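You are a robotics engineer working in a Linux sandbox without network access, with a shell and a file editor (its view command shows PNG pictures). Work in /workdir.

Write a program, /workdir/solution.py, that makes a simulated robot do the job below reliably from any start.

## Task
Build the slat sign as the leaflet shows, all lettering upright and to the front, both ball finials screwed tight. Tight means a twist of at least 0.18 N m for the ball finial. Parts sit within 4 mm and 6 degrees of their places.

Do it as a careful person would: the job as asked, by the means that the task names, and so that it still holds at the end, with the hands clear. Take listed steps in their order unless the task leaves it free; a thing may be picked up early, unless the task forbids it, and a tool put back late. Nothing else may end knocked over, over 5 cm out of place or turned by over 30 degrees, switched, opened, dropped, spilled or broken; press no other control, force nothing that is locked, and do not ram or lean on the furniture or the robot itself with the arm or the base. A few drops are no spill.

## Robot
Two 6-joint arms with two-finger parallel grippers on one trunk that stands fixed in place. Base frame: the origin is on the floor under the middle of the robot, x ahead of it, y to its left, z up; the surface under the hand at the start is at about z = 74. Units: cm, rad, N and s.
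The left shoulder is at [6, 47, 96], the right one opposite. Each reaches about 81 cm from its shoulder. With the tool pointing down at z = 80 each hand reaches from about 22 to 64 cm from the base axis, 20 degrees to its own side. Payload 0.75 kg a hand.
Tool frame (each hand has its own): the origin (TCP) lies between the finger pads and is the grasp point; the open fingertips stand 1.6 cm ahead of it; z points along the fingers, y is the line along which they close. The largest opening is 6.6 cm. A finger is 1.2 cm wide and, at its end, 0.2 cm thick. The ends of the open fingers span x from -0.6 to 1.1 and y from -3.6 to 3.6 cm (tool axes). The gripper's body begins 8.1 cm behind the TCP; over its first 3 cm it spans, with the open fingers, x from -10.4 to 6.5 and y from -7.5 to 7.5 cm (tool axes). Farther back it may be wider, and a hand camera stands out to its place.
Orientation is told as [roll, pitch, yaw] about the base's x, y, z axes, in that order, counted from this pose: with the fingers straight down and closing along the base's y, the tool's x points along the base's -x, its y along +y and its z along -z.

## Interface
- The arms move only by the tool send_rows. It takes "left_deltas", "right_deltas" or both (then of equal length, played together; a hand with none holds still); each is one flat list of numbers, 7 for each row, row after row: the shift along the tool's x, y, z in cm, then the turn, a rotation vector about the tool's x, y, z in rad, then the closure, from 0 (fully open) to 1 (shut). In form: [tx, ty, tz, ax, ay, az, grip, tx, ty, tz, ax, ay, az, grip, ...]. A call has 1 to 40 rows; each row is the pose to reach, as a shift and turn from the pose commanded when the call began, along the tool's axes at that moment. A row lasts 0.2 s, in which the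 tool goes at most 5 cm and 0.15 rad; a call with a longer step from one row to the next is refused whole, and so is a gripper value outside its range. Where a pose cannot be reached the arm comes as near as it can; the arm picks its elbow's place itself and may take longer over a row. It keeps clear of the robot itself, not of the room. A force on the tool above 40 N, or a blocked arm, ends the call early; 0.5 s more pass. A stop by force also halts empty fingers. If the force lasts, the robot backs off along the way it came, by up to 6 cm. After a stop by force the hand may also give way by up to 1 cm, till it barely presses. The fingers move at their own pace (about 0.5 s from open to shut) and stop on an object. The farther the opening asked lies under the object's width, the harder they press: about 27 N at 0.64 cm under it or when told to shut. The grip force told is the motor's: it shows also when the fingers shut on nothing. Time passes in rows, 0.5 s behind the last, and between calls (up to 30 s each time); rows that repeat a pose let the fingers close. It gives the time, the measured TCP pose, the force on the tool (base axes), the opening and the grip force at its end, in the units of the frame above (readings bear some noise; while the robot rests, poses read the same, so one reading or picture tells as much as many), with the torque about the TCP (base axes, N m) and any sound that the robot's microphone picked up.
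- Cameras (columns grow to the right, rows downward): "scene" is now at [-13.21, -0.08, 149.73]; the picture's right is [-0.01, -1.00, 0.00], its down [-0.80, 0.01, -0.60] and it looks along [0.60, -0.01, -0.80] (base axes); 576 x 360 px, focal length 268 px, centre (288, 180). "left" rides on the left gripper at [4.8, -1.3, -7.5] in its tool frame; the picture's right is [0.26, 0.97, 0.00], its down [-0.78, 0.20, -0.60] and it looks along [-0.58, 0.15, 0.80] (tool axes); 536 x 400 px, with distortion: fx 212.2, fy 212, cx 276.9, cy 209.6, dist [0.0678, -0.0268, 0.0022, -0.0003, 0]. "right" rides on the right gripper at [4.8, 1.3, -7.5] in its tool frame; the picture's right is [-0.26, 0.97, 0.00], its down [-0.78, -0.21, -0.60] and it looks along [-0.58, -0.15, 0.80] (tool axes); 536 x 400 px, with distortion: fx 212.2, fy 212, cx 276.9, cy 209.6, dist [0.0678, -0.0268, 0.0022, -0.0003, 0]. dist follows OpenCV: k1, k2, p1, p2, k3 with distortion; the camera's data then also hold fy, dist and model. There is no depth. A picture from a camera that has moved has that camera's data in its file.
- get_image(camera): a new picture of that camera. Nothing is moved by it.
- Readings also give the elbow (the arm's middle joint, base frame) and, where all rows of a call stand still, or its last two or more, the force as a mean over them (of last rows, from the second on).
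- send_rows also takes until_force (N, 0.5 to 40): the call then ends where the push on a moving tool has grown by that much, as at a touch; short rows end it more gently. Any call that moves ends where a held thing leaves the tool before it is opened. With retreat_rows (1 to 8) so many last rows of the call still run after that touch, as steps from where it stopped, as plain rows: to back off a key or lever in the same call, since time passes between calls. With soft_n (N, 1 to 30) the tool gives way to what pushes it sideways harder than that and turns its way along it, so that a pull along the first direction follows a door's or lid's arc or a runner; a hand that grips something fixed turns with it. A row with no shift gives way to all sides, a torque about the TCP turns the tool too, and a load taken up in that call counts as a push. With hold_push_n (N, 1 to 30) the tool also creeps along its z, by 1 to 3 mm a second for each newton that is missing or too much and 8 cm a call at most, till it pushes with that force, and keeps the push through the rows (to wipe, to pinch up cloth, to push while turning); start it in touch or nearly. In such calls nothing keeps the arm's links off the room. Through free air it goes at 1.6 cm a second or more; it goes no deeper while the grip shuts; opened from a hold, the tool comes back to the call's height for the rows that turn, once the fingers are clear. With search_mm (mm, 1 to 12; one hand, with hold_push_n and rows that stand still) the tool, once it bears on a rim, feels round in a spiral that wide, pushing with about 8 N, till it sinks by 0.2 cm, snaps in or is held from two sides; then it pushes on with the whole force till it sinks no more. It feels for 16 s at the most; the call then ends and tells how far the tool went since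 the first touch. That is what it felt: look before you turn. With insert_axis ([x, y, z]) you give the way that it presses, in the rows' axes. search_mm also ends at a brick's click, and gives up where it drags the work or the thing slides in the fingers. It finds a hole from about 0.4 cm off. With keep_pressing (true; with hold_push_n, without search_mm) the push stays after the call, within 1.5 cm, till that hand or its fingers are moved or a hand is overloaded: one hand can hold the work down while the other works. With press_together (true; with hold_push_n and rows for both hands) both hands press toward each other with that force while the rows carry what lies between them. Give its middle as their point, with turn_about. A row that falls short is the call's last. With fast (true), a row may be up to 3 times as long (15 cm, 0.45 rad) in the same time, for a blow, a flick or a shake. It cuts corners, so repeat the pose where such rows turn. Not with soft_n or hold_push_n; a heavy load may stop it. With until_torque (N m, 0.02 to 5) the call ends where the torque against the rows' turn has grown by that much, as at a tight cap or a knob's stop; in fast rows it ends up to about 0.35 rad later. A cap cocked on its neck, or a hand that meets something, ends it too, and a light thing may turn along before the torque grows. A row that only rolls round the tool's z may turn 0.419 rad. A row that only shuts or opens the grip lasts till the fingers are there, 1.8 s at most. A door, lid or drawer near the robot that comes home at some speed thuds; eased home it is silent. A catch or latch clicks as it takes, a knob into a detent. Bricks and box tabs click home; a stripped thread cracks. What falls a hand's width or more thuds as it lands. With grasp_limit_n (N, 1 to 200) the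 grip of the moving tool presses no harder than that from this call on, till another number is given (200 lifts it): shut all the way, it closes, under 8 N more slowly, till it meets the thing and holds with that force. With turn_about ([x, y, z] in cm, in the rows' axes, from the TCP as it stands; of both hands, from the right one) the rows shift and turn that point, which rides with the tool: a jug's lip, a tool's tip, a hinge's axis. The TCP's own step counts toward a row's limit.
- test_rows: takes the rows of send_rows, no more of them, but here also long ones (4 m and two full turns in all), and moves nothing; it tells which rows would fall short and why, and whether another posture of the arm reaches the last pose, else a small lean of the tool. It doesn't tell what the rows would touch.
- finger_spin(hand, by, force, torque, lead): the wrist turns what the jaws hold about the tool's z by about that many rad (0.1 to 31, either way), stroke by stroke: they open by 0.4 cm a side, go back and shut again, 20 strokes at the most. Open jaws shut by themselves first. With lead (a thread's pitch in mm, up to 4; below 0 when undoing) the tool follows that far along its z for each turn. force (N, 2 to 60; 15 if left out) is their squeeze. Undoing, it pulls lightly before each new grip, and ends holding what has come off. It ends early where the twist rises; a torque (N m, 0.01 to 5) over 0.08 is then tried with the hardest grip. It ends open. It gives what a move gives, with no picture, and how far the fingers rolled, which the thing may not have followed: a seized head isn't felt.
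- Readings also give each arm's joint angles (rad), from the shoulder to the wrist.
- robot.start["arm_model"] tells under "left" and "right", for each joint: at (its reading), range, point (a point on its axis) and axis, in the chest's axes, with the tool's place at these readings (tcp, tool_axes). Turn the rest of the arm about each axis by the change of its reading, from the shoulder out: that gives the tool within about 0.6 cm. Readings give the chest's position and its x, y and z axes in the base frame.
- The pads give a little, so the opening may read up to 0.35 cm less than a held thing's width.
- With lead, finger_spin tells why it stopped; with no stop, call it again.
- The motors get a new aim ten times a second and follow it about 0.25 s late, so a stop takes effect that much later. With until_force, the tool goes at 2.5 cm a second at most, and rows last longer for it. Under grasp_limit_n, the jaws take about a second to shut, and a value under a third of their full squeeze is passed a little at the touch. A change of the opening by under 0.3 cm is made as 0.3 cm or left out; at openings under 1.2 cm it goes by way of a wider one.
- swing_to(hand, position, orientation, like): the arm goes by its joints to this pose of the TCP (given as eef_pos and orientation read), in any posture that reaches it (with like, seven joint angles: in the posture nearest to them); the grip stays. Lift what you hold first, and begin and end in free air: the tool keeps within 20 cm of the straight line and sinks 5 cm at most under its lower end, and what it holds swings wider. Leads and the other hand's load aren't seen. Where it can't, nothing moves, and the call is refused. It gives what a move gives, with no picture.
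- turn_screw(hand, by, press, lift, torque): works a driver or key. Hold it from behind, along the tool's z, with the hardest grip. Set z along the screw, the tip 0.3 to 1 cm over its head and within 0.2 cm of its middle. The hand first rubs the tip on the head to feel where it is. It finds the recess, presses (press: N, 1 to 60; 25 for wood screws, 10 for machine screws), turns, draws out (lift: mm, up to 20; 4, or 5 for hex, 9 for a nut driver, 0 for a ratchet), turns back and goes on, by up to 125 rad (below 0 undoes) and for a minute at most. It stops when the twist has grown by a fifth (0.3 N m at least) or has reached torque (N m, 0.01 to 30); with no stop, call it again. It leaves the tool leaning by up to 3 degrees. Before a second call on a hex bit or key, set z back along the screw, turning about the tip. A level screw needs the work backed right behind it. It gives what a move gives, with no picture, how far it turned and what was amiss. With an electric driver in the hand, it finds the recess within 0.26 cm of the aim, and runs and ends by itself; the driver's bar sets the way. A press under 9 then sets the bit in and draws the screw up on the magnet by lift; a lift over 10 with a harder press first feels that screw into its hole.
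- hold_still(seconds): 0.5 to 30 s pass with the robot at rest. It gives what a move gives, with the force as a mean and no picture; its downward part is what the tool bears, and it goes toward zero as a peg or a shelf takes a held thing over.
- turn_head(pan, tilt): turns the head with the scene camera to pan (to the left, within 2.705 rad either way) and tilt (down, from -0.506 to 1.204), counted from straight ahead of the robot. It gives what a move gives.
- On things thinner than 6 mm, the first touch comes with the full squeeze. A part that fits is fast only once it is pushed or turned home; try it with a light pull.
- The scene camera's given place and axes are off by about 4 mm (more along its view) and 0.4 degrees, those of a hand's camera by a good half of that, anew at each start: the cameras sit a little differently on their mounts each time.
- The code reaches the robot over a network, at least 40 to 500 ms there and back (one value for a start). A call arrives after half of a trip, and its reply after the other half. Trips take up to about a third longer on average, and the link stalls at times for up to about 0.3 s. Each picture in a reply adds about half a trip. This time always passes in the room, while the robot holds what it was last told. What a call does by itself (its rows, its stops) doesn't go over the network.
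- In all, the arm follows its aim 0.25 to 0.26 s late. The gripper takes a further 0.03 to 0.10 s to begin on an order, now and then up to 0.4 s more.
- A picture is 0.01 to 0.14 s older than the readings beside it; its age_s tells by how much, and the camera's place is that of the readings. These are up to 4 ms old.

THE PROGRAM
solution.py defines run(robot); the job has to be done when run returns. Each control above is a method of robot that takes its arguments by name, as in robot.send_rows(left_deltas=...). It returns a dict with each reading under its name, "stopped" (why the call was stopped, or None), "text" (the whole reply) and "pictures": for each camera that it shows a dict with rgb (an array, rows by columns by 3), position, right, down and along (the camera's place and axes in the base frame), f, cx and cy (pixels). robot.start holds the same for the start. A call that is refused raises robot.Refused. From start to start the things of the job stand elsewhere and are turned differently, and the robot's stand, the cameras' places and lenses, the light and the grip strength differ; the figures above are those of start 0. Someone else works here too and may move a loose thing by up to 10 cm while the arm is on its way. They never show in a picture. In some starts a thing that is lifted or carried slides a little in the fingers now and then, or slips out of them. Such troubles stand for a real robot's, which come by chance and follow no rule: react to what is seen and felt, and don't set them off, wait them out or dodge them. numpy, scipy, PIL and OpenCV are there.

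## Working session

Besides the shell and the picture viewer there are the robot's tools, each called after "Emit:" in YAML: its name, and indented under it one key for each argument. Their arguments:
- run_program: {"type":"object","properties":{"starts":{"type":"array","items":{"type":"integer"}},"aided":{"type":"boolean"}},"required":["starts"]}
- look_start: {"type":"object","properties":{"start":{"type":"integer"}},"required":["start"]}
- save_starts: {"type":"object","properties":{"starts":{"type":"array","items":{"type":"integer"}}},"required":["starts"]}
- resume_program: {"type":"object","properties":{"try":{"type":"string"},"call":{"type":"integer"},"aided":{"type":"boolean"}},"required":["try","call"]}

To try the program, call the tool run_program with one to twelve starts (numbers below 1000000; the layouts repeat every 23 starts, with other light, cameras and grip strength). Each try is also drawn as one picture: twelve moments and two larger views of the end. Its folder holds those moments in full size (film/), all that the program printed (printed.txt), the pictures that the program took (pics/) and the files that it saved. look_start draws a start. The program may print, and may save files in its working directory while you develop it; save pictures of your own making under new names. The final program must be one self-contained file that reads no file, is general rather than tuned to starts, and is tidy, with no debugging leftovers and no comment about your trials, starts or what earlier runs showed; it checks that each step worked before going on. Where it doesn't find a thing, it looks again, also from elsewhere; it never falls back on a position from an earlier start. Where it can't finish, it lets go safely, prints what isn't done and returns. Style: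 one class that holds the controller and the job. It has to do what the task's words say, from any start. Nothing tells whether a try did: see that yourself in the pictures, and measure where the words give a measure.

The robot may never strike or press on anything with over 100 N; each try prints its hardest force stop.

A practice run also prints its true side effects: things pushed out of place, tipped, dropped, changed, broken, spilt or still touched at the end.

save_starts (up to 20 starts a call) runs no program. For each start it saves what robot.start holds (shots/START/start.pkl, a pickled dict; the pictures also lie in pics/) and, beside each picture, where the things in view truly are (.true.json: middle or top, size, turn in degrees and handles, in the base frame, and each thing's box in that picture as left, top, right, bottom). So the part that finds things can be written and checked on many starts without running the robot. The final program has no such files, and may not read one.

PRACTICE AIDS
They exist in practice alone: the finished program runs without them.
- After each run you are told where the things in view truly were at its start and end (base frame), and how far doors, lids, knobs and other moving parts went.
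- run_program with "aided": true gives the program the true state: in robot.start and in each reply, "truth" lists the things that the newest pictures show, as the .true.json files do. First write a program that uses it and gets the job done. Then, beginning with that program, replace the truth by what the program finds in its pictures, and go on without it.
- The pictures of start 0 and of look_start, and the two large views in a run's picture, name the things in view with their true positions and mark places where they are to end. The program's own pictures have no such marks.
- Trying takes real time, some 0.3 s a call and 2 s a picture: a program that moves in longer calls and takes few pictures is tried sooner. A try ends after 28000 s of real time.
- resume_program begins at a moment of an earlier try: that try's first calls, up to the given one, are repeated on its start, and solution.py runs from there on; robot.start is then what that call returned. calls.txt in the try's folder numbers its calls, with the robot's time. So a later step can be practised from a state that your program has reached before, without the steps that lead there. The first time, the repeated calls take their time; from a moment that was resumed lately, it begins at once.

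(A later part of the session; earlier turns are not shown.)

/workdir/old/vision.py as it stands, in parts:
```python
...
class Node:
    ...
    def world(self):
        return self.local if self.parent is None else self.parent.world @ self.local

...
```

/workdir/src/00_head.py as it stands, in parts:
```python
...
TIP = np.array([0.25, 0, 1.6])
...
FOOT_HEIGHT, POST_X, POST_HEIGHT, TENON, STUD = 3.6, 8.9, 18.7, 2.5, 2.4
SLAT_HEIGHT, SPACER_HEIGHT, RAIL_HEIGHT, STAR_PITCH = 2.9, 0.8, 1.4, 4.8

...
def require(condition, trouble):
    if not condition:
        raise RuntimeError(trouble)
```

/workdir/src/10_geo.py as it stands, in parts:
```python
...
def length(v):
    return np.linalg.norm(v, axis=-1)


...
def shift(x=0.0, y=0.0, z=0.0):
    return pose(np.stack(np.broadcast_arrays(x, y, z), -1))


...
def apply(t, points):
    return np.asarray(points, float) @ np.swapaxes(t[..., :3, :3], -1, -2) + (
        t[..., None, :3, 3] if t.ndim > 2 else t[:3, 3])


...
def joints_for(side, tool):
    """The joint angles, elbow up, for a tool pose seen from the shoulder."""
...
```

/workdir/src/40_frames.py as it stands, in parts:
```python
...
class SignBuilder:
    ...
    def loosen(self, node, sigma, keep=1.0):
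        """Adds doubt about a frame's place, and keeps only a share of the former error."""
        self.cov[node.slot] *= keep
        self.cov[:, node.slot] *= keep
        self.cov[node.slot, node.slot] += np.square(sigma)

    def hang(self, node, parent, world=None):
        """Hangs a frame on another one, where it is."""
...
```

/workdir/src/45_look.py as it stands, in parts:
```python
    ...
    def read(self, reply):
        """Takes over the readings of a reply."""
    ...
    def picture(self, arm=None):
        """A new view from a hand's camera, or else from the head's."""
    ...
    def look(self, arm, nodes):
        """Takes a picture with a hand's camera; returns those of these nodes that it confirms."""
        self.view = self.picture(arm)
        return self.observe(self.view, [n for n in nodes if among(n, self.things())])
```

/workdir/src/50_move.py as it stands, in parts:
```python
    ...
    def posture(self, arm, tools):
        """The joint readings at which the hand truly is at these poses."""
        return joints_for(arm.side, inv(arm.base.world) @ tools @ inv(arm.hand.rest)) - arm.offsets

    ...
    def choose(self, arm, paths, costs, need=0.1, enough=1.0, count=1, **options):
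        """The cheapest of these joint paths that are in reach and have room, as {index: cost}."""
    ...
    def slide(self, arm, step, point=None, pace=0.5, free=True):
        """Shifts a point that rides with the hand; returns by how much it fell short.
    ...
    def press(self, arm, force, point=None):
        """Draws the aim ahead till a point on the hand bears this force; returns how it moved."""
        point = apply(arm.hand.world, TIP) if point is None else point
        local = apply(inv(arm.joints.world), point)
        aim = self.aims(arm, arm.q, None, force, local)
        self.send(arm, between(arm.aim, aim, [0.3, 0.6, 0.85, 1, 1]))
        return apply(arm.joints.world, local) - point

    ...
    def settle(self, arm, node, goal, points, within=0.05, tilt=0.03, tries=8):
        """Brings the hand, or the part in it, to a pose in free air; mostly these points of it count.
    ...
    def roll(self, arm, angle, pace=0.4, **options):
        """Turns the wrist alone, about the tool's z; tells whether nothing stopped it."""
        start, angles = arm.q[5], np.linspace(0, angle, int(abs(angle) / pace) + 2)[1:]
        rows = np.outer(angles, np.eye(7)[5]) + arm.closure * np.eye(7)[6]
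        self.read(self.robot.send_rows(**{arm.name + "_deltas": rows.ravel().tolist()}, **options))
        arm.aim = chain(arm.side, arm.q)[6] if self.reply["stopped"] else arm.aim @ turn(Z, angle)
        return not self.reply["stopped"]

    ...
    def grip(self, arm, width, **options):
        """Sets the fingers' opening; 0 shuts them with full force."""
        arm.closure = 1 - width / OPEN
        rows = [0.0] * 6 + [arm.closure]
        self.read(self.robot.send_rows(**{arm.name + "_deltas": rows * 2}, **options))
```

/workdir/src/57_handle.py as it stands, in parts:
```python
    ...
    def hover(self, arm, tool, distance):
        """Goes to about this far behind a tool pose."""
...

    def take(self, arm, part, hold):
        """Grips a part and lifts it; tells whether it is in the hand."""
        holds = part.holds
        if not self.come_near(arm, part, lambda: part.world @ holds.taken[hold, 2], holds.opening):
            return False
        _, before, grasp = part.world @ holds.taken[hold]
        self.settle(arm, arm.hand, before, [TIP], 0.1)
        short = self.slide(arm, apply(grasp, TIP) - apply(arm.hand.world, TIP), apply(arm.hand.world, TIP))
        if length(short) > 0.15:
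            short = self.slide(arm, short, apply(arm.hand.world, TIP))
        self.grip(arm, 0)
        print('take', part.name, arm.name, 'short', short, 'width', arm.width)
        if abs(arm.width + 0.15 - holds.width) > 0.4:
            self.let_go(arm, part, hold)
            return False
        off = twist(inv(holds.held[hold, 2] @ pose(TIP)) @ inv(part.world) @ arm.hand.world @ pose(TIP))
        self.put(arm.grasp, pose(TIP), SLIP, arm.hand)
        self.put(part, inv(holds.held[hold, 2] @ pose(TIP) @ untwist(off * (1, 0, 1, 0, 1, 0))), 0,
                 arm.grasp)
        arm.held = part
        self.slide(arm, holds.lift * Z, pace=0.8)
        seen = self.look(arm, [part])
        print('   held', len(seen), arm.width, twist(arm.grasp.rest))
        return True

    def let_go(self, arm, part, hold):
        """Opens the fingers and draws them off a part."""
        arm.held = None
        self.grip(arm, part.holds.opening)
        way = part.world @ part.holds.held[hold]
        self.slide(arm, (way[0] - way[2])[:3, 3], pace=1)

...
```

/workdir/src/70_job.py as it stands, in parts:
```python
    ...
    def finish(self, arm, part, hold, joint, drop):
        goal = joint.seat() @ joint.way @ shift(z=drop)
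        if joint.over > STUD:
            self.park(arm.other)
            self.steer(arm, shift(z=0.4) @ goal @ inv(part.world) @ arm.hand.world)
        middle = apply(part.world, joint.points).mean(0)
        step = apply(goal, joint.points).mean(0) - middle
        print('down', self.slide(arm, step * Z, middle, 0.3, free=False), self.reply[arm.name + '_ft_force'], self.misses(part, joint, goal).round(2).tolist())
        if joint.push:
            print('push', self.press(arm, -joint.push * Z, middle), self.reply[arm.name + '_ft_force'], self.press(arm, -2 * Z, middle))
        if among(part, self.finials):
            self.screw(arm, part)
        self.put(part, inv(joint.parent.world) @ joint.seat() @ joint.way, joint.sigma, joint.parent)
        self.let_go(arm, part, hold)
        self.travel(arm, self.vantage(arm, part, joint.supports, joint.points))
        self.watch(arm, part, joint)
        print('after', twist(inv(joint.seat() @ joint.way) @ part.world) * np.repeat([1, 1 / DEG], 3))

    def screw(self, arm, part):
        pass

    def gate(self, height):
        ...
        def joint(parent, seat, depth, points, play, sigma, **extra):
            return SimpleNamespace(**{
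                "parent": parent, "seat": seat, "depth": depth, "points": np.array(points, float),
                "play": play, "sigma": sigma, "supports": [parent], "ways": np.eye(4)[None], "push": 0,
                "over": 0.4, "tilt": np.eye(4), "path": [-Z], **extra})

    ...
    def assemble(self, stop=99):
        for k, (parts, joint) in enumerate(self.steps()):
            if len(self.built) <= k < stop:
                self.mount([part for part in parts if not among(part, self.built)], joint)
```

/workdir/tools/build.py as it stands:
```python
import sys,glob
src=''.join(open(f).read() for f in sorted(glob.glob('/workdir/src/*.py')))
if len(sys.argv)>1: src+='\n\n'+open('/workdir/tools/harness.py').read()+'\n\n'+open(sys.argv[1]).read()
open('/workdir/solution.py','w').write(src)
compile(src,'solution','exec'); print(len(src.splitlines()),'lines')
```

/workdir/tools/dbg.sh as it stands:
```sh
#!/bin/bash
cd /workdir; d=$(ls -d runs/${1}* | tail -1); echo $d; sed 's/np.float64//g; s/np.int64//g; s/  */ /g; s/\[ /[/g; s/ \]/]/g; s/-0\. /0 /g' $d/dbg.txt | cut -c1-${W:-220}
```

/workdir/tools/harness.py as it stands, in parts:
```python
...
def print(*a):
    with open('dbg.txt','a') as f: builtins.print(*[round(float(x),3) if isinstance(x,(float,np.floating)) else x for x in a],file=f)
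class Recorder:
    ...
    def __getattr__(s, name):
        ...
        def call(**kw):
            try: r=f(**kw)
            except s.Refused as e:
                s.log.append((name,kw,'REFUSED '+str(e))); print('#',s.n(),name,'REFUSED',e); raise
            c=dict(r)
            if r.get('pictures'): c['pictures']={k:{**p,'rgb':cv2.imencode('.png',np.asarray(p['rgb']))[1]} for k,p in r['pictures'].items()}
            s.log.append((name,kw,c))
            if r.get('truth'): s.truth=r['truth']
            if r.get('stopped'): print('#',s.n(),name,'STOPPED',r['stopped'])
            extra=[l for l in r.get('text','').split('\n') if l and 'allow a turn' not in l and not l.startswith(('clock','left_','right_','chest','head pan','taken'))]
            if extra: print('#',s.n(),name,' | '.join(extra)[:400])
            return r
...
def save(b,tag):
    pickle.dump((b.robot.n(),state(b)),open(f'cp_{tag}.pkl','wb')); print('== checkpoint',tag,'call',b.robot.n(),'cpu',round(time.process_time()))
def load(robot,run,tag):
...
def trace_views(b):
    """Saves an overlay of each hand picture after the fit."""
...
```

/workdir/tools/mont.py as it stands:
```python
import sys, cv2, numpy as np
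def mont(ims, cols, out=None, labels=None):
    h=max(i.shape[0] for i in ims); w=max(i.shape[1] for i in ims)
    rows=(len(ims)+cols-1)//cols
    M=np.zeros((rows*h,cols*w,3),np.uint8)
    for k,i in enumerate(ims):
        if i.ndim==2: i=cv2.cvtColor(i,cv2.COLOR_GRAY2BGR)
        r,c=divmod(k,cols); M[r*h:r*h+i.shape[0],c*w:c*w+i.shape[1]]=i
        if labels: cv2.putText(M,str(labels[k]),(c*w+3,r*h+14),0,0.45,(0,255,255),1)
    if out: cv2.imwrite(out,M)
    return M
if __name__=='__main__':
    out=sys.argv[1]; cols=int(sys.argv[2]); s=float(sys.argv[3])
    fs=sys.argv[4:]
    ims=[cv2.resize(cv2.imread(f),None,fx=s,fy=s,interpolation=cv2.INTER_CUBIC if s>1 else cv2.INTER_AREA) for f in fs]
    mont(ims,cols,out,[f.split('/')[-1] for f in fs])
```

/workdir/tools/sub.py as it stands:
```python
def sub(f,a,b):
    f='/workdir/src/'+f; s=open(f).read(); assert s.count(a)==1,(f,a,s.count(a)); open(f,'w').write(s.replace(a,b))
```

```bash
cd /workdir && sed -i "s/'chest','head pan','taken'/'chest','head pan','taken','stops so far','stopped in'/" tools/harness.py && python - <<'E'
import pickle,numpy as np,cv2,sys
sys.path.insert(0,'tools')
from mont import mont
np.set_printoptions(precision=3,suppress=True,linewidth=200)
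L=pickle.load(open('runs/032_start0/log.pkl','rb'))
for i,(n,kw,r) in enumerate(L):
    if n!='get_image' and 742<=697+i<=752:
        d=np.reshape(kw.get('right_deltas',[0]*7),(-1,7))
        print(697+i,len(d),d[-1].round(2),r['clock'],np.array(r['right_joint angles'])[[0,1,3,4,5,6]],r['right_eef_pos'],r['right_ft_force'],r['right_torque'],r['right_grip_width'],r['right_grasp_force'])
mont([cv2.resize(cv2.imread(f'runs/032_start0/v0{k}.jpg')[0:400,300:800],None,fx=1,fy=1) for k in (701,744,750)],3,'tmp/m.png')
E
```

```text
742 2 [0.   0.   0.   0.   0.   0.   0.33] 1565.3 [ 1.045  0.283  1.384 -0.068  1.489  2.793] [29.08, -9.9, 100.34] [-2.2, -3.5, -2.5] [0.01, -0.06, 0.09] 4.38 0.0
743 14 [ 0.    0.    0.    0.    0.   -5.6   0.33] 1568.7 [ 1.045  0.283  1.382 -0.068  1.489 -2.793] [29.09, -9.9, 100.37] [-1.3, -1.8, -1.0] [0.06, -0.05, -0.07] 4.38 0.0
745 2 [0. 0. 0. 0. 0. 0. 1.] 1570.8 [ 1.045  0.283  1.382 -0.07   1.489 -2.803] [29.11, -9.9, 100.38] [-1.0, -0.5, 0.3] [0.09, -0.03, 0.03] 2.68 10.3
746 7 [0.  0.  0.  0.  0.  2.8 1. ] 1572.8 [ 1.045  0.283  1.382 -0.072  1.492 -0.019] [29.1, -9.96, 100.41] [-1.7, -3.4, -0.4] [-0.06, -0.03, 0.13] 2.68 10.1
747 8 [0.  0.  0.  0.  0.  2.8 1. ] 1575.8 [ 1.052  0.283  1.377 -0.068  1.478  2.796] [28.95, -9.42, 100.53] [-0.8, -1.3, -2.2] [-0.03, 0.02, -0.03] 0.08 2.4
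748 2 [0.   0.   0.   0.   0.   0.   0.33] 1577.0 [ 1.058  0.283  1.382 -0.065  1.475  2.796] [28.75, -9.3, 100.41] [-0.1, 1.2, -0.3] [0.01, -0.07, -0.02] 4.4 0.0
749 14 [ 0.    0.    0.    0.    0.   -5.6   0.33] 1580.4 [ 0.951  0.267  1.384 -0.126  1.485 -2.779] [33.35, -12.87, 101.16] [12.7, -15.1, 5.6] [0.12, 0.29, -0.34] 4.0 0.1
751 15 [-1.21 -3.34  0.15  0.    0.    0.    0.33] 1582.8 [ 0.948  0.262  1.393 -0.136  1.482 -2.754] [33.6, -13.21, 101.12] [1.7, 0.4, 0.9] [-0.02, 0.07, -0.06] 4.36 0.1
752 17 [-3.55 -8.84 -0.35  0.    0.    0.    0.33] 1585.5 [ 0.984  0.267  1.381 -0.194  1.52  -2.592] [33.01, -13.26, 101.48] [-0.2, -4.5, -0.3] [0.01, -0.06, -0.11] 4.36 0.1
```

View /workdir/tmp/m.png

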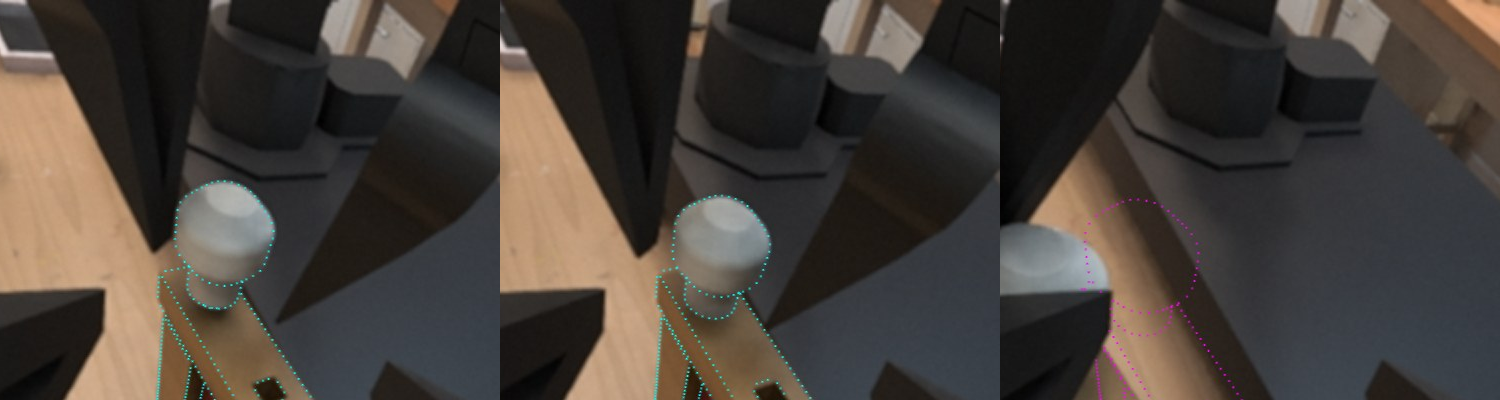

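```bash
cd /workdir && python - <<'E'
import sys; sys.path.insert(0,'tools')
from sub import sub
sub('57_handle.py','''        _, before, grasp = part.world @ holds.taken[hold]
        self.settle(arm, arm.hand, before, [TIP], 0.1)
        short = self.slide(arm, apply(grasp, TIP) - apply(arm.hand.world, TIP), apply(arm.hand.world, TIP))
        if length(short) > 0.15:
            short = self.slide(arm, short, apply(arm.hand.world, TIP))
        self.grip(arm, 0)
        print('take', part.name, arm.name, 'short', short, 'width', arm.width)
        if abs(arm.width + 0.15 - holds.width) > 0.4:
            self.let_go(arm, part, hold)
            return False
''','''        if not self.close_on(arm, part, hold):
            return False
''')
sub('57_handle.py','''    def take(self, arm, part, hold):''','''    def close_on(self, arm, part, hold):
        """Goes the last bit to a part and grips it; tells whether the fingers met its width."""
        _, before, grasp = part.world @ part.holds.taken[hold]
        self.settle(arm, arm.hand, before, [TIP], 0.1)
        short = self.slide(arm, apply(grasp, TIP) - apply(arm.hand.world, TIP), apply(arm.hand.world, TIP))
        if length(short) > 0.15:
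            short = self.slide(arm, short, apply(arm.hand.world, TIP))
        self.grip(arm, 0, grasp_limit_n=200)
        print('take', part.name, arm.name, 'short', short, 'width', arm.width)
        if abs(arm.width + 0.15 - part.holds.width) < 0.4:
            return True
        self.let_go(arm, part, hold)
        return False

    def take(self, arm, part, hold):''')
sub('70_job.py','''    def screw(self, arm, part):
        pass
''','''    def steady(self, arm, post):
        """Grips a post of the sign from outside; returns the hold."""
        holds = post.holds
        for _ in range(3):
            best = self.choose(arm, self.posture(arm, post.world @ holds.held), holds.costs,
                               width=holds.opening)
            require(best, "no hand can hold the sign")
            hold, = best
            self.grip(arm, holds.opening)
            if (self.hover(arm, post.world @ holds.held[hold, 2], 5)
                    and self.look(arm, [post, self.foot]) and self.close_on(arm, post, hold)):
                return hold
        raise RuntimeError("the sign could not be held")

    def screw(self, arm, finial, post):
        """Turns a finial home stroke by stroke, while the other hand keeps the sign from turning along."""
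        far, = (other for other in self.posts if other is not post)
        hold = self.steady(arm.other, far)
        self.hang(finial, post)
        arm.held = None
        self.press(arm, 0 * Z)
        for stroke in range(14):
            self.grip(arm, 5)
            self.roll(arm, -STROKE / 2 - arm.q[5])
            self.loosen(self.foot, [0.05, 0.05, 0, 0, 0, 0.004])
            self.loosen(post, [0, 0, 0, 0.003, 0.003, 0])
            self.loosen(finial, [0.02, 0.02, 0.1, 0.003, 0.003, 0])
            seen = self.look(arm, [finial, post, self.rail])
            ms = []
            for _ in range(3):
                miss = apply(finial.world, 2.3 * Z) - arm.hand.world[:3, 3]
                ms.append(miss)
                require(length(miss) < 1.2, 'lost')
                if length(miss * (1, 1, 0.5)) < 0.12:
                    break
                self.slide(arm, miss)
            self.grip(arm, 0, grasp_limit_n=14)
            done = self.roll(arm, STROKE, 0.2, until_torque=0.15)
            print(stroke, len(seen), *ms, arm.width, finial.rest[2, 3] - POST_HEIGHT - RAIL_HEIGHT, arm.q[5], self.reply[arm.name + '_torque'])
            if not done:
                break
            finial.rest = shift(z=-STROKE / 2 / np.pi * PITCH) @ finial.rest
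        save(self, 'seated')
        for i in range(14):
            if arm.q[5] > 2.85: break
            self.roll(arm, 0.03 if i < 8 else 0.1)
            print(arm.q[5], self.reply[arm.name + '_torque'], self.reply[arm.name + '_grasp_force'], arm.width, (joints_for(arm.side, arm.aim)[5] - arm.q[5]) * 1000, self.reply[arm.other.name + '_ft_force'])
            if abs(self.reply[arm.name + '_torque'][2]) > 0.5 or self.reply['stopped']: break
        self.let_go(arm.other, far, hold)
''')
sub('00_head.py','SLAT_HEIGHT, SPACER_HEIGHT,','PITCH, STROKE = 0.08, 5.6\nSLAT_HEIGHT, SPACER_HEIGHT,')
sub('70_job.py','self.screw(arm, part)','self.screw(arm, part, joint.parent)')
E
cat > tmp/x4.py <<'E'
def main(robot):
    b=load(robot,'029_start0','pressed'); trace_views(b)
    arm=b.right; part=arm.held; post=min(b.posts,key=lambda p:p.world[1,3])
    b.screw(arm,part,post); b.grip(arm,5)
    b.picture(b.left); print([(t['name'],t['centre'],t['yaw']) for t in robot.truth if t['name'] in('sign foot','ball finial')])
    b.picture(arm); print([(t['name'],t['centre'],t['yaw']) for t in robot.truth if t['name'] in('sign foot','ball finial')])
E
python tools/build.py tmp/x4.py
```

```text
1863 lines
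```

Emit:
resume_program:
  try: "029_start0"
  call: 697
  aided: true

```text
start 0: the program ran to its end; ended at 1652 s after 76 calls; force stops 0; side effects: slat finial1 is still touched; picture: runs/033_start0/film.png
truly, at the start (base frame, cm): sign foot middle [63.0, -7.2, 75.8], turned -77.0 degrees; grooved post middle [66.1, 19.7, 86.5], turned -79.0 degrees; grooved post middle [67.6, 11.8, 86.5], turned 101.0 degrees; spacer strip middle [37.9, -31.7, 75.6], turned -87.0 degrees; green slat middle [46.9, 15.3, 75.9], turned -80.0 degrees; spacer strip middle [41.8, -31.5, 75.6], turned -87.0 degrees; blue slat middle [35.1, 13.3, 75.9], turned -80.0 degrees; spacer strip middle [45.7, -31.2, 75.6], turned -87.0 degrees; white slat middle [50.8, 16.0, 75.9], turned -80.0 degrees; spacer strip middle [49.6, -31.0, 75.6], turned -87.0 degrees; yellow slat middle [39.0, 14.0, 75.9], turned -80.0 degrees; spacer strip middle [53.5, -30.8, 75.6], turned -87.0 degrees; red slat middle [42.9, 14.7, 75.9], turned -80.0 degrees; cross rail middle [50.2, -6.5, 74.7], turned -99.0 degrees; red star middle [64.0, -33.4, 77.3], turned -77.0 degrees; white star middle [65.6, -40.2, 77.3], turned -77.0 degrees
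truly, at the end (base frame, cm): sign foot middle [27.9, -1.1, 75.8], turned -84.0 degrees; grooved post middle [26.9, 7.9, 86.9], turned -85.0 degrees; grooved post middle [28.8, -9.7, 87.3], turned 95.0 degrees; spacer strip middle [27.8, -0.8, 92.9], turned -84.0 degrees; green slat middle [27.9, -1.1, 80.0], turned -84.0 degrees; spacer strip middle [27.8, -0.9, 89.2], turned -84.0 degrees; blue slat middle [27.9, -1.0, 83.7], turned -84.0 degrees; spacer strip middle [27.9, -1.0, 85.6], turned -84.0 degrees; white slat middle [27.8, -0.9, 87.4], turned -84.0 degrees; spacer strip middle [27.9, -1.0, 81.9], turned -84.0 degrees; yellow slat middle [27.8, -0.8, 91.1], turned -84.0 degrees; spacer strip middle [28.0, -1.1, 78.2], turned 96.0 degrees; red slat middle [27.7, -0.8, 94.8], turned -84.0 degrees; cross rail middle [27.8, -0.7, 97.3], turned -84.0 degrees; red star middle [64.0, -33.4, 77.3], turned -77.0 degrees; white star middle [65.6, -40.2, 77.3], turned -77.0 degrees
```

```bash
cd /workdir && W=300 tools/dbg.sh
```

```text
runs/033_start0
take post left short [-0.06 0.02 -0.] width 2.34
0 3 [0.43 -0.03 0.47] [0.12 0.16 -0.06] [0.04 0.03 -0.08] 2.68 0.819 2.782 [0.07, -0.04, 0.09]
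1 3 [-0.07 -0.2 -0.19] [-0.01 -0.04 -0.14] 2.66 0.759 2.792 [-0.09, 0.02, 0.04]
2 3 [-0.12 -0.2 -0.15] [-0.02 0.04 0.02] 2.66 0.682 2.797 [0.02, -0.06, 0.1]
3 3 [-0.04 -0.19 -0.06] [-0.05 0.05 -0.1] 2.66 0.597 2.792 [0.02, -0.1, 0.12]
4 3 [-0.13 -0.2 -0.09] [0.01 0.02 0.06] 2.68 0.502 2.798 [-0.05, 0.01, 0.1]
5 3 [-0.1 -0.22 -0.04] [-0.01 -0.05 -0.03] 2.66 0.427 2.785 [-0.11, 0.01, 0.07]
6 3 [-0.16 -0.19 -0.1] [-0.01 -0.12 -0.14] [-0.03 -0.02 -0.] 2.68 0.313 2.793 [-0.08, 0.0, 0.2]
# 754 send_rows STOPPED stopped in row 9 (right hand): the held thing left the tool; the commanded pose is now the measured one
7 3 [-0.02 -0.16 -0.] [-0.01 0.07 -0.02] 0.0 0.26 -1.097 [0.04, -0.05, -0.01]
== checkpoint seated call 754 cpu 3
-1.074 [-0.03, 0.09, 0.07] 21.1 0.0 6.798 [-0.3, -1.1, 1.0]
-1.044 [-0.03, 0.07, 0.09] 20.7 0.0 6.57 [1.1, -0.7, 1.1]
-1.014 [0.0, 0.03, 0.08] 21.1 0.0 6.465 [0.8, -0.9, 1.3]
-0.98 [0.02, -0.03, 0.07] 20.7 0.0 3.213 [0.9, -0.8, 0.8]
-0.953 [0.02, -0.06, 0.08] 21.3 0.0 5.449 [0.7, -1.6, 1.1]
-0.926 [0.04, -0.01, 0.1] 21.2 0.0 9.127 [0.5, 0.3, -0.2]
-0.888 [-0.03, -0.03, 0.06] 21.5 0.0 0.465 [1.4, -1.1, 0.1]
-0.863 [-0.07, 0.16, 0.12] 21.5 0.0 6.133 [1.8, 0.3, 0.9]
-0.765 [0.1, 0.01, 0.12] 21.8 0.0 7.589 [0.6, 0.2, 1.2]
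-0.667 [0.15, 0.04, 0.16] 20.4 0.0 9.458 [1.2, 0.3, 1.7]
-0.565 [0.14, -0.05, 0.13] 21.0 0.0 8.267 [0.0, -0.9, 0.5]
-0.469 [-0.03, 0.02, 0.13] 21.0 0.0 11.655 [1.5, -0.1, 0.5]
-0.365 [0.04, 0.02, 0.16] 21.3 0.0 8.217 [0.4, -0.3, 0.3]
-0.271 [-0.02, 0.02, 0.16] 21.7 0.0 14.211 [1.3, -1.3, 0.3]
[('sign foot', [27.9, -1.1, 75.8], -84.0)]
[('sign foot', [27.9, -1.1, 75.8], -84.0)]
calls 773 cpu 3
```

```bash
cd /workdir && python - <<'E'
import pickle,numpy as np,cv2,sys,glob
sys.path.insert(0,'tools')
from mont import mont
np.set_printoptions(precision=3,suppress=True,linewidth=200)
L=pickle.load(open('runs/033_start0/log.pkl','rb'))
for i,(n,kw,r) in enumerate(L):
    if n!='get_image' and 742<=697+i<=755:
        d=np.reshape(kw.get('right_deltas',[0]*7),(-1,7))
        print(697+i,len(d),d[-1].round(2),r['clock'],np.array(r['right_joint angles'])[[0,1,3,4,5,6]],r['right_eef_pos'],r['right_ft_force'],r['right_torque'],r['right_grip_width'],r['right_grasp_force'])
P=[cv2.imdecode(p['rgb'],1)[:,:,::-1] for n,kw,r in L[-2:] for p in r['pictures'].values()]
f=sorted(glob.glob('runs/033_start0/v*'))
mont([cv2.resize(cv2.imread(x),(536,400)) for x in (f[0],f[1],f[-2],f[-1])]+P,3,'tmp/m.png')
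E
```

```text
742 2 [0.   0.   0.   0.   0.   0.   0.24] 1604.5 [ 1.045  0.274  1.396 -0.07   1.475  2.793] [29.07, -9.92, 100.34] [1.2, 3.2, 0.9] [-0.01, 0.03, 0.07] 4.96 0.1
743 14 [ 0.    0.    0.    0.    0.   -5.59  0.24] 1607.8 [ 1.045  0.274  1.396 -0.073  1.473 -2.779] [29.13, -9.91, 100.36] [-0.1, 0.5, 0.3] [-0.01, -0.01, -0.03] 4.96 0.0
745 5 [-0.02 -0.06  0.13  0.    0.    0.    0.24] 1609.8 [ 1.049  0.274  1.396 -0.073  1.47  -2.789] [29.04, -9.79, 100.36] [0.7, 2.8, 0.8] [-0.07, 0.0, -0.08] 4.96 0.1
746 5 [-0.02  0.    0.03  0.    0.    0.    0.24] 1611.4 [ 1.047  0.274  1.4   -0.072  1.468 -2.793] [29.06, -9.89, 100.22] [1.7, 2.7, 1.2] [-0.07, -0.03, 0.0] 4.96 0.0
747 2 [0. 0. 0. 0. 0. 0. 1.] 1613.5 [ 1.047  0.274  1.401 -0.07   1.47  -2.793] [29.01, -9.91, 100.23] [1.0, 2.9, 0.0] [-0.02, 0.03, -0.02] 2.64 12.3
748 28 [0.  0.  0.  0.  0.  5.6 1. ] 1622.5 [ 1.047  0.274  1.401 -0.07   1.47   2.793] [28.99, -9.9, 100.21] [0.0, 0.6, 0.2] [-0.08, 0.0, 0.2] 2.68 13.0
749 2 [0.   0.   0.   0.   0.   0.   0.24] 1623.7 [ 1.049  0.274  1.401 -0.073  1.468  2.801] [29.05, -9.93, 100.19] [1.3, 1.1, -0.4] [0.02, 0.01, 0.06] 4.96 0.0
750 15 [ 0.    0.    0.    0.    0.   -5.6   0.24] 1627.3 [ 1.049  0.274  1.401 -0.072  1.468 -2.78 ] [29.0, -9.89, 100.18] [-0.9, -0.1, -0.7] [0.03, -0.07, -0.07] 4.96 0.1
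752 5 [0.01 0.   0.05 0.   0.   0.   0.24] 1629.2 [ 1.045  0.274  1.401 -0.072  1.471 -2.794] [29.06, -9.98, 100.19] [-2.1, -1.7, -1.0] [0.05, -0.03, 0.0] 4.96 0.0
753 2 [0. 0. 0. 0. 0. 0. 1.] 1631.2 [ 1.045  0.274  1.401 -0.072  1.468 -2.793] [29.09, -9.91, 100.19] [-0.9, -1.9, -0.8] [0.02, -0.06, 0.0] 2.66 12.8
754 28 [0.  0.  0.  0.  0.  5.6 1. ] 1635.6 [ 1.012  0.267  1.401 -0.099  1.494 -1.096] [30.53, -11.47, 100.56] [-2.2, -3.5, -2.2] [0.04, -0.05, -0.01] 0.0 21.2
755 1 [0.   0.   0.   0.   0.   0.03 1.  ] 1636.4 [ 1.012  0.267  1.401 -0.101  1.494 -1.073] [30.57, -11.49, 100.57] [-0.2, -1.6, -1.1] [-0.03, 0.09, 0.07] 0.0 21.1
```

View /workdir/tmp/m.png

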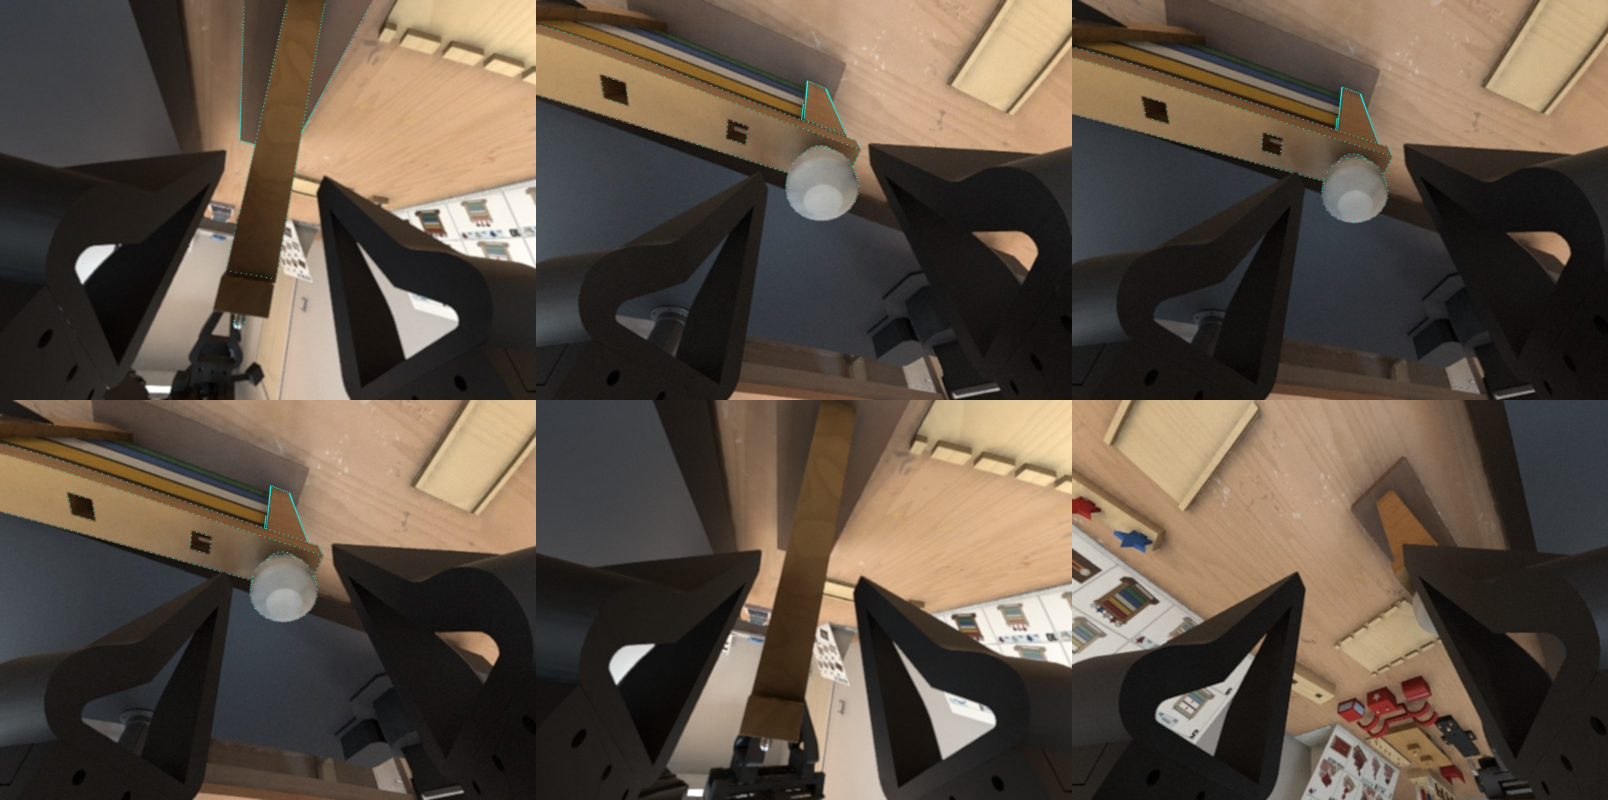

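```bash
cd /workdir && cat > tmp/x4.py <<'E'
def main(robot):
    def go(a,g=1,n=1,**kw):
        r=robot.send_rows(right_deltas=np.ravel([[0,0,0,0,0,a*(k+1)/n,g] for k in range(n)]).tolist(),**kw); return r
    r=go(0,1,3,grasp_limit_n=200); p0=np.array(r['right_eef_pos']); cmd=r['right_joint angles'][6]
    r=go(3.6,1,12); cmd+=3.6
    for stroke in range(2):
        while cmd<2.75:
            t=r['right_torque'][2]; a=.2 if t<.13 else .04
            r=go(a); cmd+=a; d=np.array(r['right_eef_pos'])-p0
            print(round(cmd,2),r['right_torque'][2],round((cmd-r['right_joint angles'][6])*1000),d,r['right_grip_width'],r['right_grasp_force'],r['right_ft_force'])
            if r['right_torque'][2]>.5 or length(d)>.5 or r['stopped']: return
        go(0,.24,2); go(-5.5,.24,14); cmd-=5.5; r=go(0,1,3)
E
python tools/build.py tmp/x4.py
```

```text
1869 lines
```

Emit:
resume_program:
  try: "033_start0"
  call: 747

```text
start 0: the program ran to its end; ended at 1635 s after 24 calls; force stops 0; side effects: slat post0 is still touched; slat finial1 is still touched; picture: runs/034_start0/film.png
truly, at the start (base frame, cm): sign foot middle [63.0, -7.2, 75.8], turned -77.0 degrees; grooved post middle [66.1, 19.7, 86.5], turned -79.0 degrees; grooved post middle [67.6, 11.8, 86.5], turned 101.0 degrees; spacer strip middle [37.9, -31.7, 75.6], turned -87.0 degrees; green slat middle [46.9, 15.3, 75.9], turned -80.0 degrees; spacer strip middle [41.8, -31.5, 75.6], turned -87.0 degrees; blue slat middle [35.1, 13.3, 75.9], turned -80.0 degrees; spacer strip middle [45.7, -31.2, 75.6], turned -87.0 degrees; white slat middle [50.8, 16.0, 75.9], turned -80.0 degrees; spacer strip middle [49.6, -31.0, 75.6], turned -87.0 degrees; yellow slat middle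 [39.0, 14.0, 75.9], turned -80.0 degrees; spacer strip middle [53.5, -30.8, 75.6], turned -87.0 degrees; red slat middle [42.9, 14.7, 75.9], turned -80.0 degrees; cross rail middle [50.2, -6.5, 74.7], turned -99.0 degrees; red star middle [64.0, -33.4, 77.3], turned -77.0 degrees; white star middle [65.6, -40.2, 77.3], turned -77.0 degrees
truly, at the end (base frame, cm): sign foot middle [27.8, -1.1, 75.8], turned -85.0 degrees; grooved post middle [27.0, 7.8, 86.9], turned -86.0 degrees; grooved post middle [28.6, -10.0, 86.9], turned 93.0 degrees; spacer strip middle [27.8, -1.0, 92.7], turned -85.0 degrees; green slat middle [27.8, -1.1, 79.8], turned -85.0 degrees; spacer strip middle [27.8, -1.1, 89.0], turned -85.0 degrees; blue slat middle [27.8, -1.1, 83.5], turned -85.0 degrees; spacer strip middle [27.8, -1.1, 85.4], turned -85.0 degrees; white slat middle [27.8, -1.1, 87.2], turned -85.0 degrees; spacer strip middle [27.8, -1.1, 81.7], turned -85.0 degrees; yellow slat middle [27.8, -1.0, 90.9], turned -85.0 degrees; spacer strip middle [27.8, -1.1, 78.0], turned 95.0 degrees; red slat middle [27.8, -1.0, 94.6], turned -85.0 degrees; cross rail middle [27.9, -1.2, 97.1], turned -85.0 degrees; red star middle [64.0, -33.4, 77.3], turned -77.0 degrees; white star middle [65.6, -40.2, 77.3], turned -77.0 degrees
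```

```bash
cd /workdir && W=300 tools/dbg.sh | head -70
```

```text
runs/034_start0
1.01 0.11 9 [-0.01 -0.11 -0.03] 2.62 26.5 [-0.4, 0.2, -0.4]
1.21 0.08 11 [-0.02 -0.11 -0.03] 2.62 25.9 [1.5, 0.5, 0.1]
1.41 0.21 11 [-0.05 -0.1 -0.03] 2.62 26.1 [-0.3, -1.5, -1.2]
1.45 0.23 7 [-0.06 -0.1 -0.03] 2.62 25.7 [0.0, -0.9, 0.2]
1.49 0.22 10 [-0.07 -0.1 -0.03] 2.62 26.6 [0.7, -0.2, 0.6]
1.53 0.2 10 [-0.07 -0.1 -0.03] 2.62 26.2 [-1.8, -0.2, -0.2]
1.57 0.3 12 [-0.09 -0.11 -0.02] 2.62 26.4 [-1.0, 0.3, -0.2]
1.61 0.29 14 [-0.1 -0.1 -0.02] 2.62 25.8 [-1.5, -1.0, -0.5]
1.65 0.29 12 [-0.1 -0.1 -0.02] 2.62 26.0 [-0.5, -2.6, -0.3]
1.69 0.34 17 [-0.11 -0.1 -0.02] 2.62 25.6 [-1.3, -1.4, 0.3]
1.73 0.36 17 [-0.12 -0.09 -0.02] 2.62 25.9 [-0.2, -0.9, -0.1]
1.77 0.38 16 [-0.14 -0.06 -0.02] 2.64 26.1 [-1.1, -1.3, 0.3]
1.81 0.39 18 [-0.17 -0.01 -0.03] 2.62 26.1 [-1.5, -1.7, 0.1]
1.85 0.31 18 [-0.19 0.04 -0.03] 2.64 26.4 [-0.9, -1.9, -0.2]
1.89 0.2 14 [-0.18 0.08 -0.05] 2.64 26.7 [0.0, 1.0, -0.4]
1.93 0.16 14 [-0.18 0.15 -0.04] 2.62 26.1 [-0.6, -1.3, 0.0]
1.97 0.28 16 [-0.26 0.18 -0.06] 2.62 25.8 [-1.5, -0.4, 0.4]
2.01 0.26 16 [-0.28 0.23 -0.06] 2.6 25.7 [-0.2, 0.6, 0.2]
2.05 0.19 7 [-0.34 0.25 -0.04] 2.6 25.6 [0.1, 0.7, 0.2]
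2.09 0.16 8 [-0.37 0.28 -0.04] 2.58 25.0 [0.3, 1.4, 0.1]
2.13 0.17 10 [-0.38 0.31 -0.05] 2.56 23.8 [-0.7, 0.8, 0.6]
2.17 0.21 12 [-0.37 0.35 -0.05] 2.54 23.9 [-0.5, 2.2, -0.2]
calls 24 cpu 0
```

```bash
cd /workdir && cat > tmp/x4.py <<'E'
def main(robot):
    b=load(robot,'026_start0','13'); trace_views(b)
    b.built+=b.finials
    b.assemble()
E
python tools/build.py tmp/x4.py
```

```text
1861 lines
```

Emit:
resume_program:
  try: "026_start0"
  call: 621

```text
start 0: the program ran to its end; ended at 1637 s after 134 calls; force stops 0; side effects: none; picture: runs/035_start0/film.png
truly, at the start (base frame, cm): sign foot middle [63.0, -7.2, 75.8], turned -77.0 degrees; grooved post middle [66.1, 19.7, 86.5], turned -79.0 degrees; grooved post middle [67.6, 11.8, 86.5], turned 101.0 degrees; spacer strip middle [37.9, -31.7, 75.6], turned -87.0 degrees; green slat middle [46.9, 15.3, 75.9], turned -80.0 degrees; spacer strip middle [41.8, -31.5, 75.6], turned -87.0 degrees; blue slat middle [35.1, 13.3, 75.9], turned -80.0 degrees; spacer strip middle [45.7, -31.2, 75.6], turned -87.0 degrees; white slat middle [50.8, 16.0, 75.9], turned -80.0 degrees; spacer strip middle [49.6, -31.0, 75.6], turned -87.0 degrees; yellow slat middle [39.0, 14.0, 75.9], turned -80.0 degrees; spacer strip middle [53.5, -30.8, 75.6], turned -87.0 degrees; red slat middle [42.9, 14.7, 75.9], turned -80.0 degrees; cross rail middle [50.2, -6.5, 74.7], turned -99.0 degrees; red star middle [64.0, -33.4, 77.3], turned -77.0 degrees; white star middle [65.6, -40.2, 77.3], turned -77.0 degrees
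truly, at the end (base frame, cm): sign foot middle [27.8, -1.1, 75.8], turned -85.0 degrees; grooved post middle [27.1, 7.7, 86.9], turned -85.0 degrees; grooved post middle [28.6, -10.0, 86.9], turned 95.0 degrees; spacer strip middle [27.9, -1.2, 92.7], turned -85.0 degrees; green slat middle [27.8, -1.1, 79.8], turned -85.0 degrees; spacer strip middle [27.8, -1.2, 89.0], turned -85.0 degrees; blue slat middle [27.8, -1.2, 83.5], turned -85.0 degrees; spacer strip middle [27.8, -1.2, 85.3], turned -85.0 degrees; white slat middle [27.8, -1.2, 87.2], turned -85.0 degrees; spacer strip middle [27.9, -1.1, 81.7], turned -85.0 degrees; yellow slat middle [27.8, -1.2, 90.9], turned -85.0 degrees; spacer strip middle [27.8, -1.1, 78.0], turned 95.0 degrees; red slat middle [27.8, -1.2, 94.6], turned -85.0 degrees; cross rail middle [27.8, -1.2, 97.1], turned -86.0 degrees; red star middle [27.4, 3.6, 99.2], turned -85.0 degrees; white star middle [27.9, -1.1, 99.2], turned -86.0 degrees
```

```bash
cd /workdir && W=300 tools/dbg.sh | head -90
```

```text
runs/035_start0
plan red star right 233 [0. 0 1.3 -3.13 0. 0.27] 0.0 5.411
take red star right short [-0.05 0.04 -0.2] width 0.68
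 held 1 0.68 [0.16 0. 1.55 0 0.01 0.]
# 639 seen 2 [[-0.03, 0.28, 2.29]] [0.64 0.39 1.23]
vantage [0.7 0.82] [(1), (239.99999999999997), (55.0), (180.0), (18)]
# 642 seen 2 [[0.01, 0.06, 2.21]] [0.44 0.33 0.39]
 settle 0.04
# 651 seen 2 [[-0.01, 0.03, 1.59]] [0.47 0.34 0.4]
 path [-0.06 -0.21 -0.87] [2.9, 6.0, 8.5]
# 653 seen 2 [[-0.16, 0.08, 0.94]] [0.82 0.53 0.67]
in [0.16]
# 655 seen 2 [[-0.23, 0.1, 1.7]] [0.78 0.52 0.64]
 settle 0.137
# 664 seen 2 [[-0.11, 0.04, 1.56]] [0.79 0.53 0.62]
 settle 0.033
# 668 seen 2 [[0.03, 0.03, 1.5]] [0.74 0.49 0.58]
 path [0.06 0.04 -0.21] [5.2, 9.0, 2.3]
# 670 seen 2 [[0.02, -0.08, 0.34]] [0.92 0.6 0.78]
in [0.76]
down [0.06 0.08 -0.17] [3.9, 10.4, 2.9] [[0.1, -0.15, 0.17]]
push [-0.06 -0.2 -0.41] [1.4, 2.0, 9.8] [0.01 0.02 -0.]
vantage [0.38 0.43] [(1), (20.0), (55.0), (180.0), (14)]
# 677 seen 2 [[-0.01, 0.01, -0.09]] [0.24 0.29 0.26]
after [-0.01 0. -0.09 0.53 -0.11 0.16]
== checkpoint 16 call 677 cpu 4
plan white star right 211 [0. 0. 1.3 3.14 0 0.] 0.0 4.712
take white star right short [-0.06 0.06 -0.04] width 0.72
 held 1 0.72 [0.21 0 1.56 0 0. 0.]
# 692 seen 2 [[0.22, 0.11, 2.21]] [1.15 0.43 1.6]
vantage [0.72 0.86] [(1), (340.0), (70.0), (180.0), (14)]
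# 696 seen 2 [[0.2, -0.14, 2.47]] [0.35 0.41 0.26]
 settle 0.025
# 702 seen 2 [[-0.01, 0.03, 1.45]] [0.35 0.52 0.25]
 path [-0.04 -0.03 -1.06] [2.7, 6.7, 6.8]
# 704 seen 2 [[0.01, 0.08, 1.16]] [0.42 0.73 0.29]
in [-0.06]
# 706 seen 2 [[0.11, 0.09, 2.34]] [0.39 0.7 0.27]
 settle 0.032
# 711 seen 2 [[0.01, 0.02, 1.56]] [0.38 0.68 0.27]
 path [0.04 -0.07 0.13] [2.7, 7.7, 3.6]
# 713 seen 2 [[-0.01, 0.01, -0.05]] [0.45 0.82 0.35]
in [1.15]
down [-0.04 -0.04 0.03] [0.9, 0.6, 2.0] [[-0.05, 0.06, -0.03]]
push [0. 0 -0.01] [-2.4, -3.9, 9.2] [0. 0.01 0.]
vantage [0.39 0.42] [(1), (119.99999999999999), (40.0), (180.0), (18)]
# 721 seen 2 [[-0.01, 0.01, -0.04]] [0.28 0.21 0.52]
after [-0.01 0.03 -0.04 -1.04 -0.15 0.09]
== checkpoint 17 call 721 cpu 8
plan blue star right 63 [0. 0. 1.3 0 -3.05 -0.] 0.0 5.474
take blue star right short [-0.08 -0.14 -0.53] width 0.72
 held 1 0.72 [0.08 0 1.53 -0.01 0. 0.]
# 736 seen 1 [[-0.07, 0.19, 2.54]] [2.06 1.82 1.81]
vantage [0.87 1.37] [(1), (340.0), (70.0), (180.0), (14)]
# 740 seen 2 [[-0.04, 0.19, 2.82]] [0.71 1. 0.44]
 settle 0.015
# 746 seen 2 [[-0.04, 0.01, 1.55]] [0.53 0.82 0.38]
 path [-0.06 -0.09 -0.03] [1.1, 3.8, 0.8]
# 748 seen 2 [[-0.04, 0.09, 0.05]] [0.55 0.87 0.4]
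in [1.05]
down [-0.03 -0.03 -0.04] [1.5, 2.3, 2.0] [[-0.07, 0.13, 0.03]]
push [-0.15 -0.18 -0.14] [-2.0, -2.1, 8.7] [-0.05 0.01 0.01]
vantage [0.39 0.42] [(1), (119.99999999999999), (40.0), (90.0), (18)]
# 755 seen 2 [[0.0, -0.01, -0.09]] [0.27 0.22 0.5]
after [0. 0 -0.09 -0.09 -0.06 0.26]
== checkpoint 18 call 755 cpu 11
calls 755 cpu 11
```

```bash
cd /workdir && cat > tools/calls.py <<'E'
import pickle,numpy as np,sys,glob
np.set_printoptions(precision=3,suppress=True,linewidth=200)
d=glob.glob(f'/workdir/runs/{sys.argv[1]}*')[0]; L=pickle.load(open(d+'/log.pkl','rb')); a,b=map(int,sys.argv[2:4])
last=int(open(d+'/dbg.txt').read().split('calls ')[-1].split()[0]); base=last-len(L)+1
for i,(n,kw,r) in enumerate(L,base):
    if a<=i<=b:
        if n=='send_rows' and isinstance(r,dict):
            s='left' if 'left_deltas' in kw else 'right'; D=np.reshape(kw[s+'_deltas'],(-1,7))
            print(i,s[0],len(D),D[-1].round(2),r['clock'],np.array(r[s+'_joint angles'])[[0,1,3,4,5,6]],r[s+'_eef_pos'],r[s+'_ft_force'],r[s+'_grip_width'],r['stopped'] or '')
        else: print(i,n,kw if n!='send_rows' else r)
E
python tools/calls.py 035 724 733 | sed 's/  */ /g'; cd runs/035_start0; python ../../tools/mont.py ../../tmp/m.png 2 0.6 v0727.jpg v0733.jpg v0746.jpg v0755.jpg 2>&1 | tail -1; ls v072* v073*
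```

```text
724 r 2 [0. 0. 0. 0. 0. 0. 0.55] 1572.9 [0.653 0.236 1.677 0.901 1.281 1.372] [30.62, -9.29, 100.6] [-0.3, 1.2, 1.1] 3.02 
725 r 26 [-29.54 16.6 -17.34 -0.29 -0.85 0.2 0.55] 1578.8 [0.325 0.801 0.894 0.019 1.286 1.625] [61.46, -27.99, 89.18] [-8.7, -2.9, -1.4] 3.02 
726 get_image {'camera': 'right'}
727 r 4 [ 1.03 0.12 6.47 -0. 0.01 -0.03 0.55] 1580.4 [0.332 0.925 0.869 0.019 1.189 1.623] [62.54, -27.12, 82.9] [-7.1, -2.9, 0.6] 3.02 
728 get_image {'camera': 'right'}
729 r 9 [-0.07 0.12 1.89 0. 0. 0. 0.55] 1583.0 [0.339 0.983 0.841 0.019 1.166 1.621] [62.79, -26.64, 80.47] [-1.2, 0.6, -0.6] 3.02 
730 r 9 [-0.08 0.01 1.99 0. 0. 0. 0.55] 1585.4 [0.339 1.021 0.826 0.021 1.141 1.616] [63.08, -26.56, 78.68] [-3.8, -1.7, -0.2] 3.02 
731 r 5 [-0.02 -0. 0.06 0. 0. 0. 0.55] 1587.0 [0.339 1.021 0.815 0.021 1.147 1.614] [63.23, -26.5, 78.98] [-7.3, -2.8, 0.8] 3.02 
732 r 2 [0. 0. 0. 0. 0. 0. 1.] 1588.2 [0.339 1.021 0.812 0.021 1.15 1.614] [63.24, -26.5, 79.06] [-8.1, -2.9, 1.9] 0.72 
733 r 8 [ 0.12 0.66 -3.01 0. 0. 0. 1. ] 1590.4 [0.339 1.012 0.768 0.021 1.222 1.614] [63.16, -26.5, 80.8] [10.4, 3.5, -2.4] 0.72 

v0721.jpg
v0726.jpg
v0728.jpg
v0734.jpg
v0736.jpg
```

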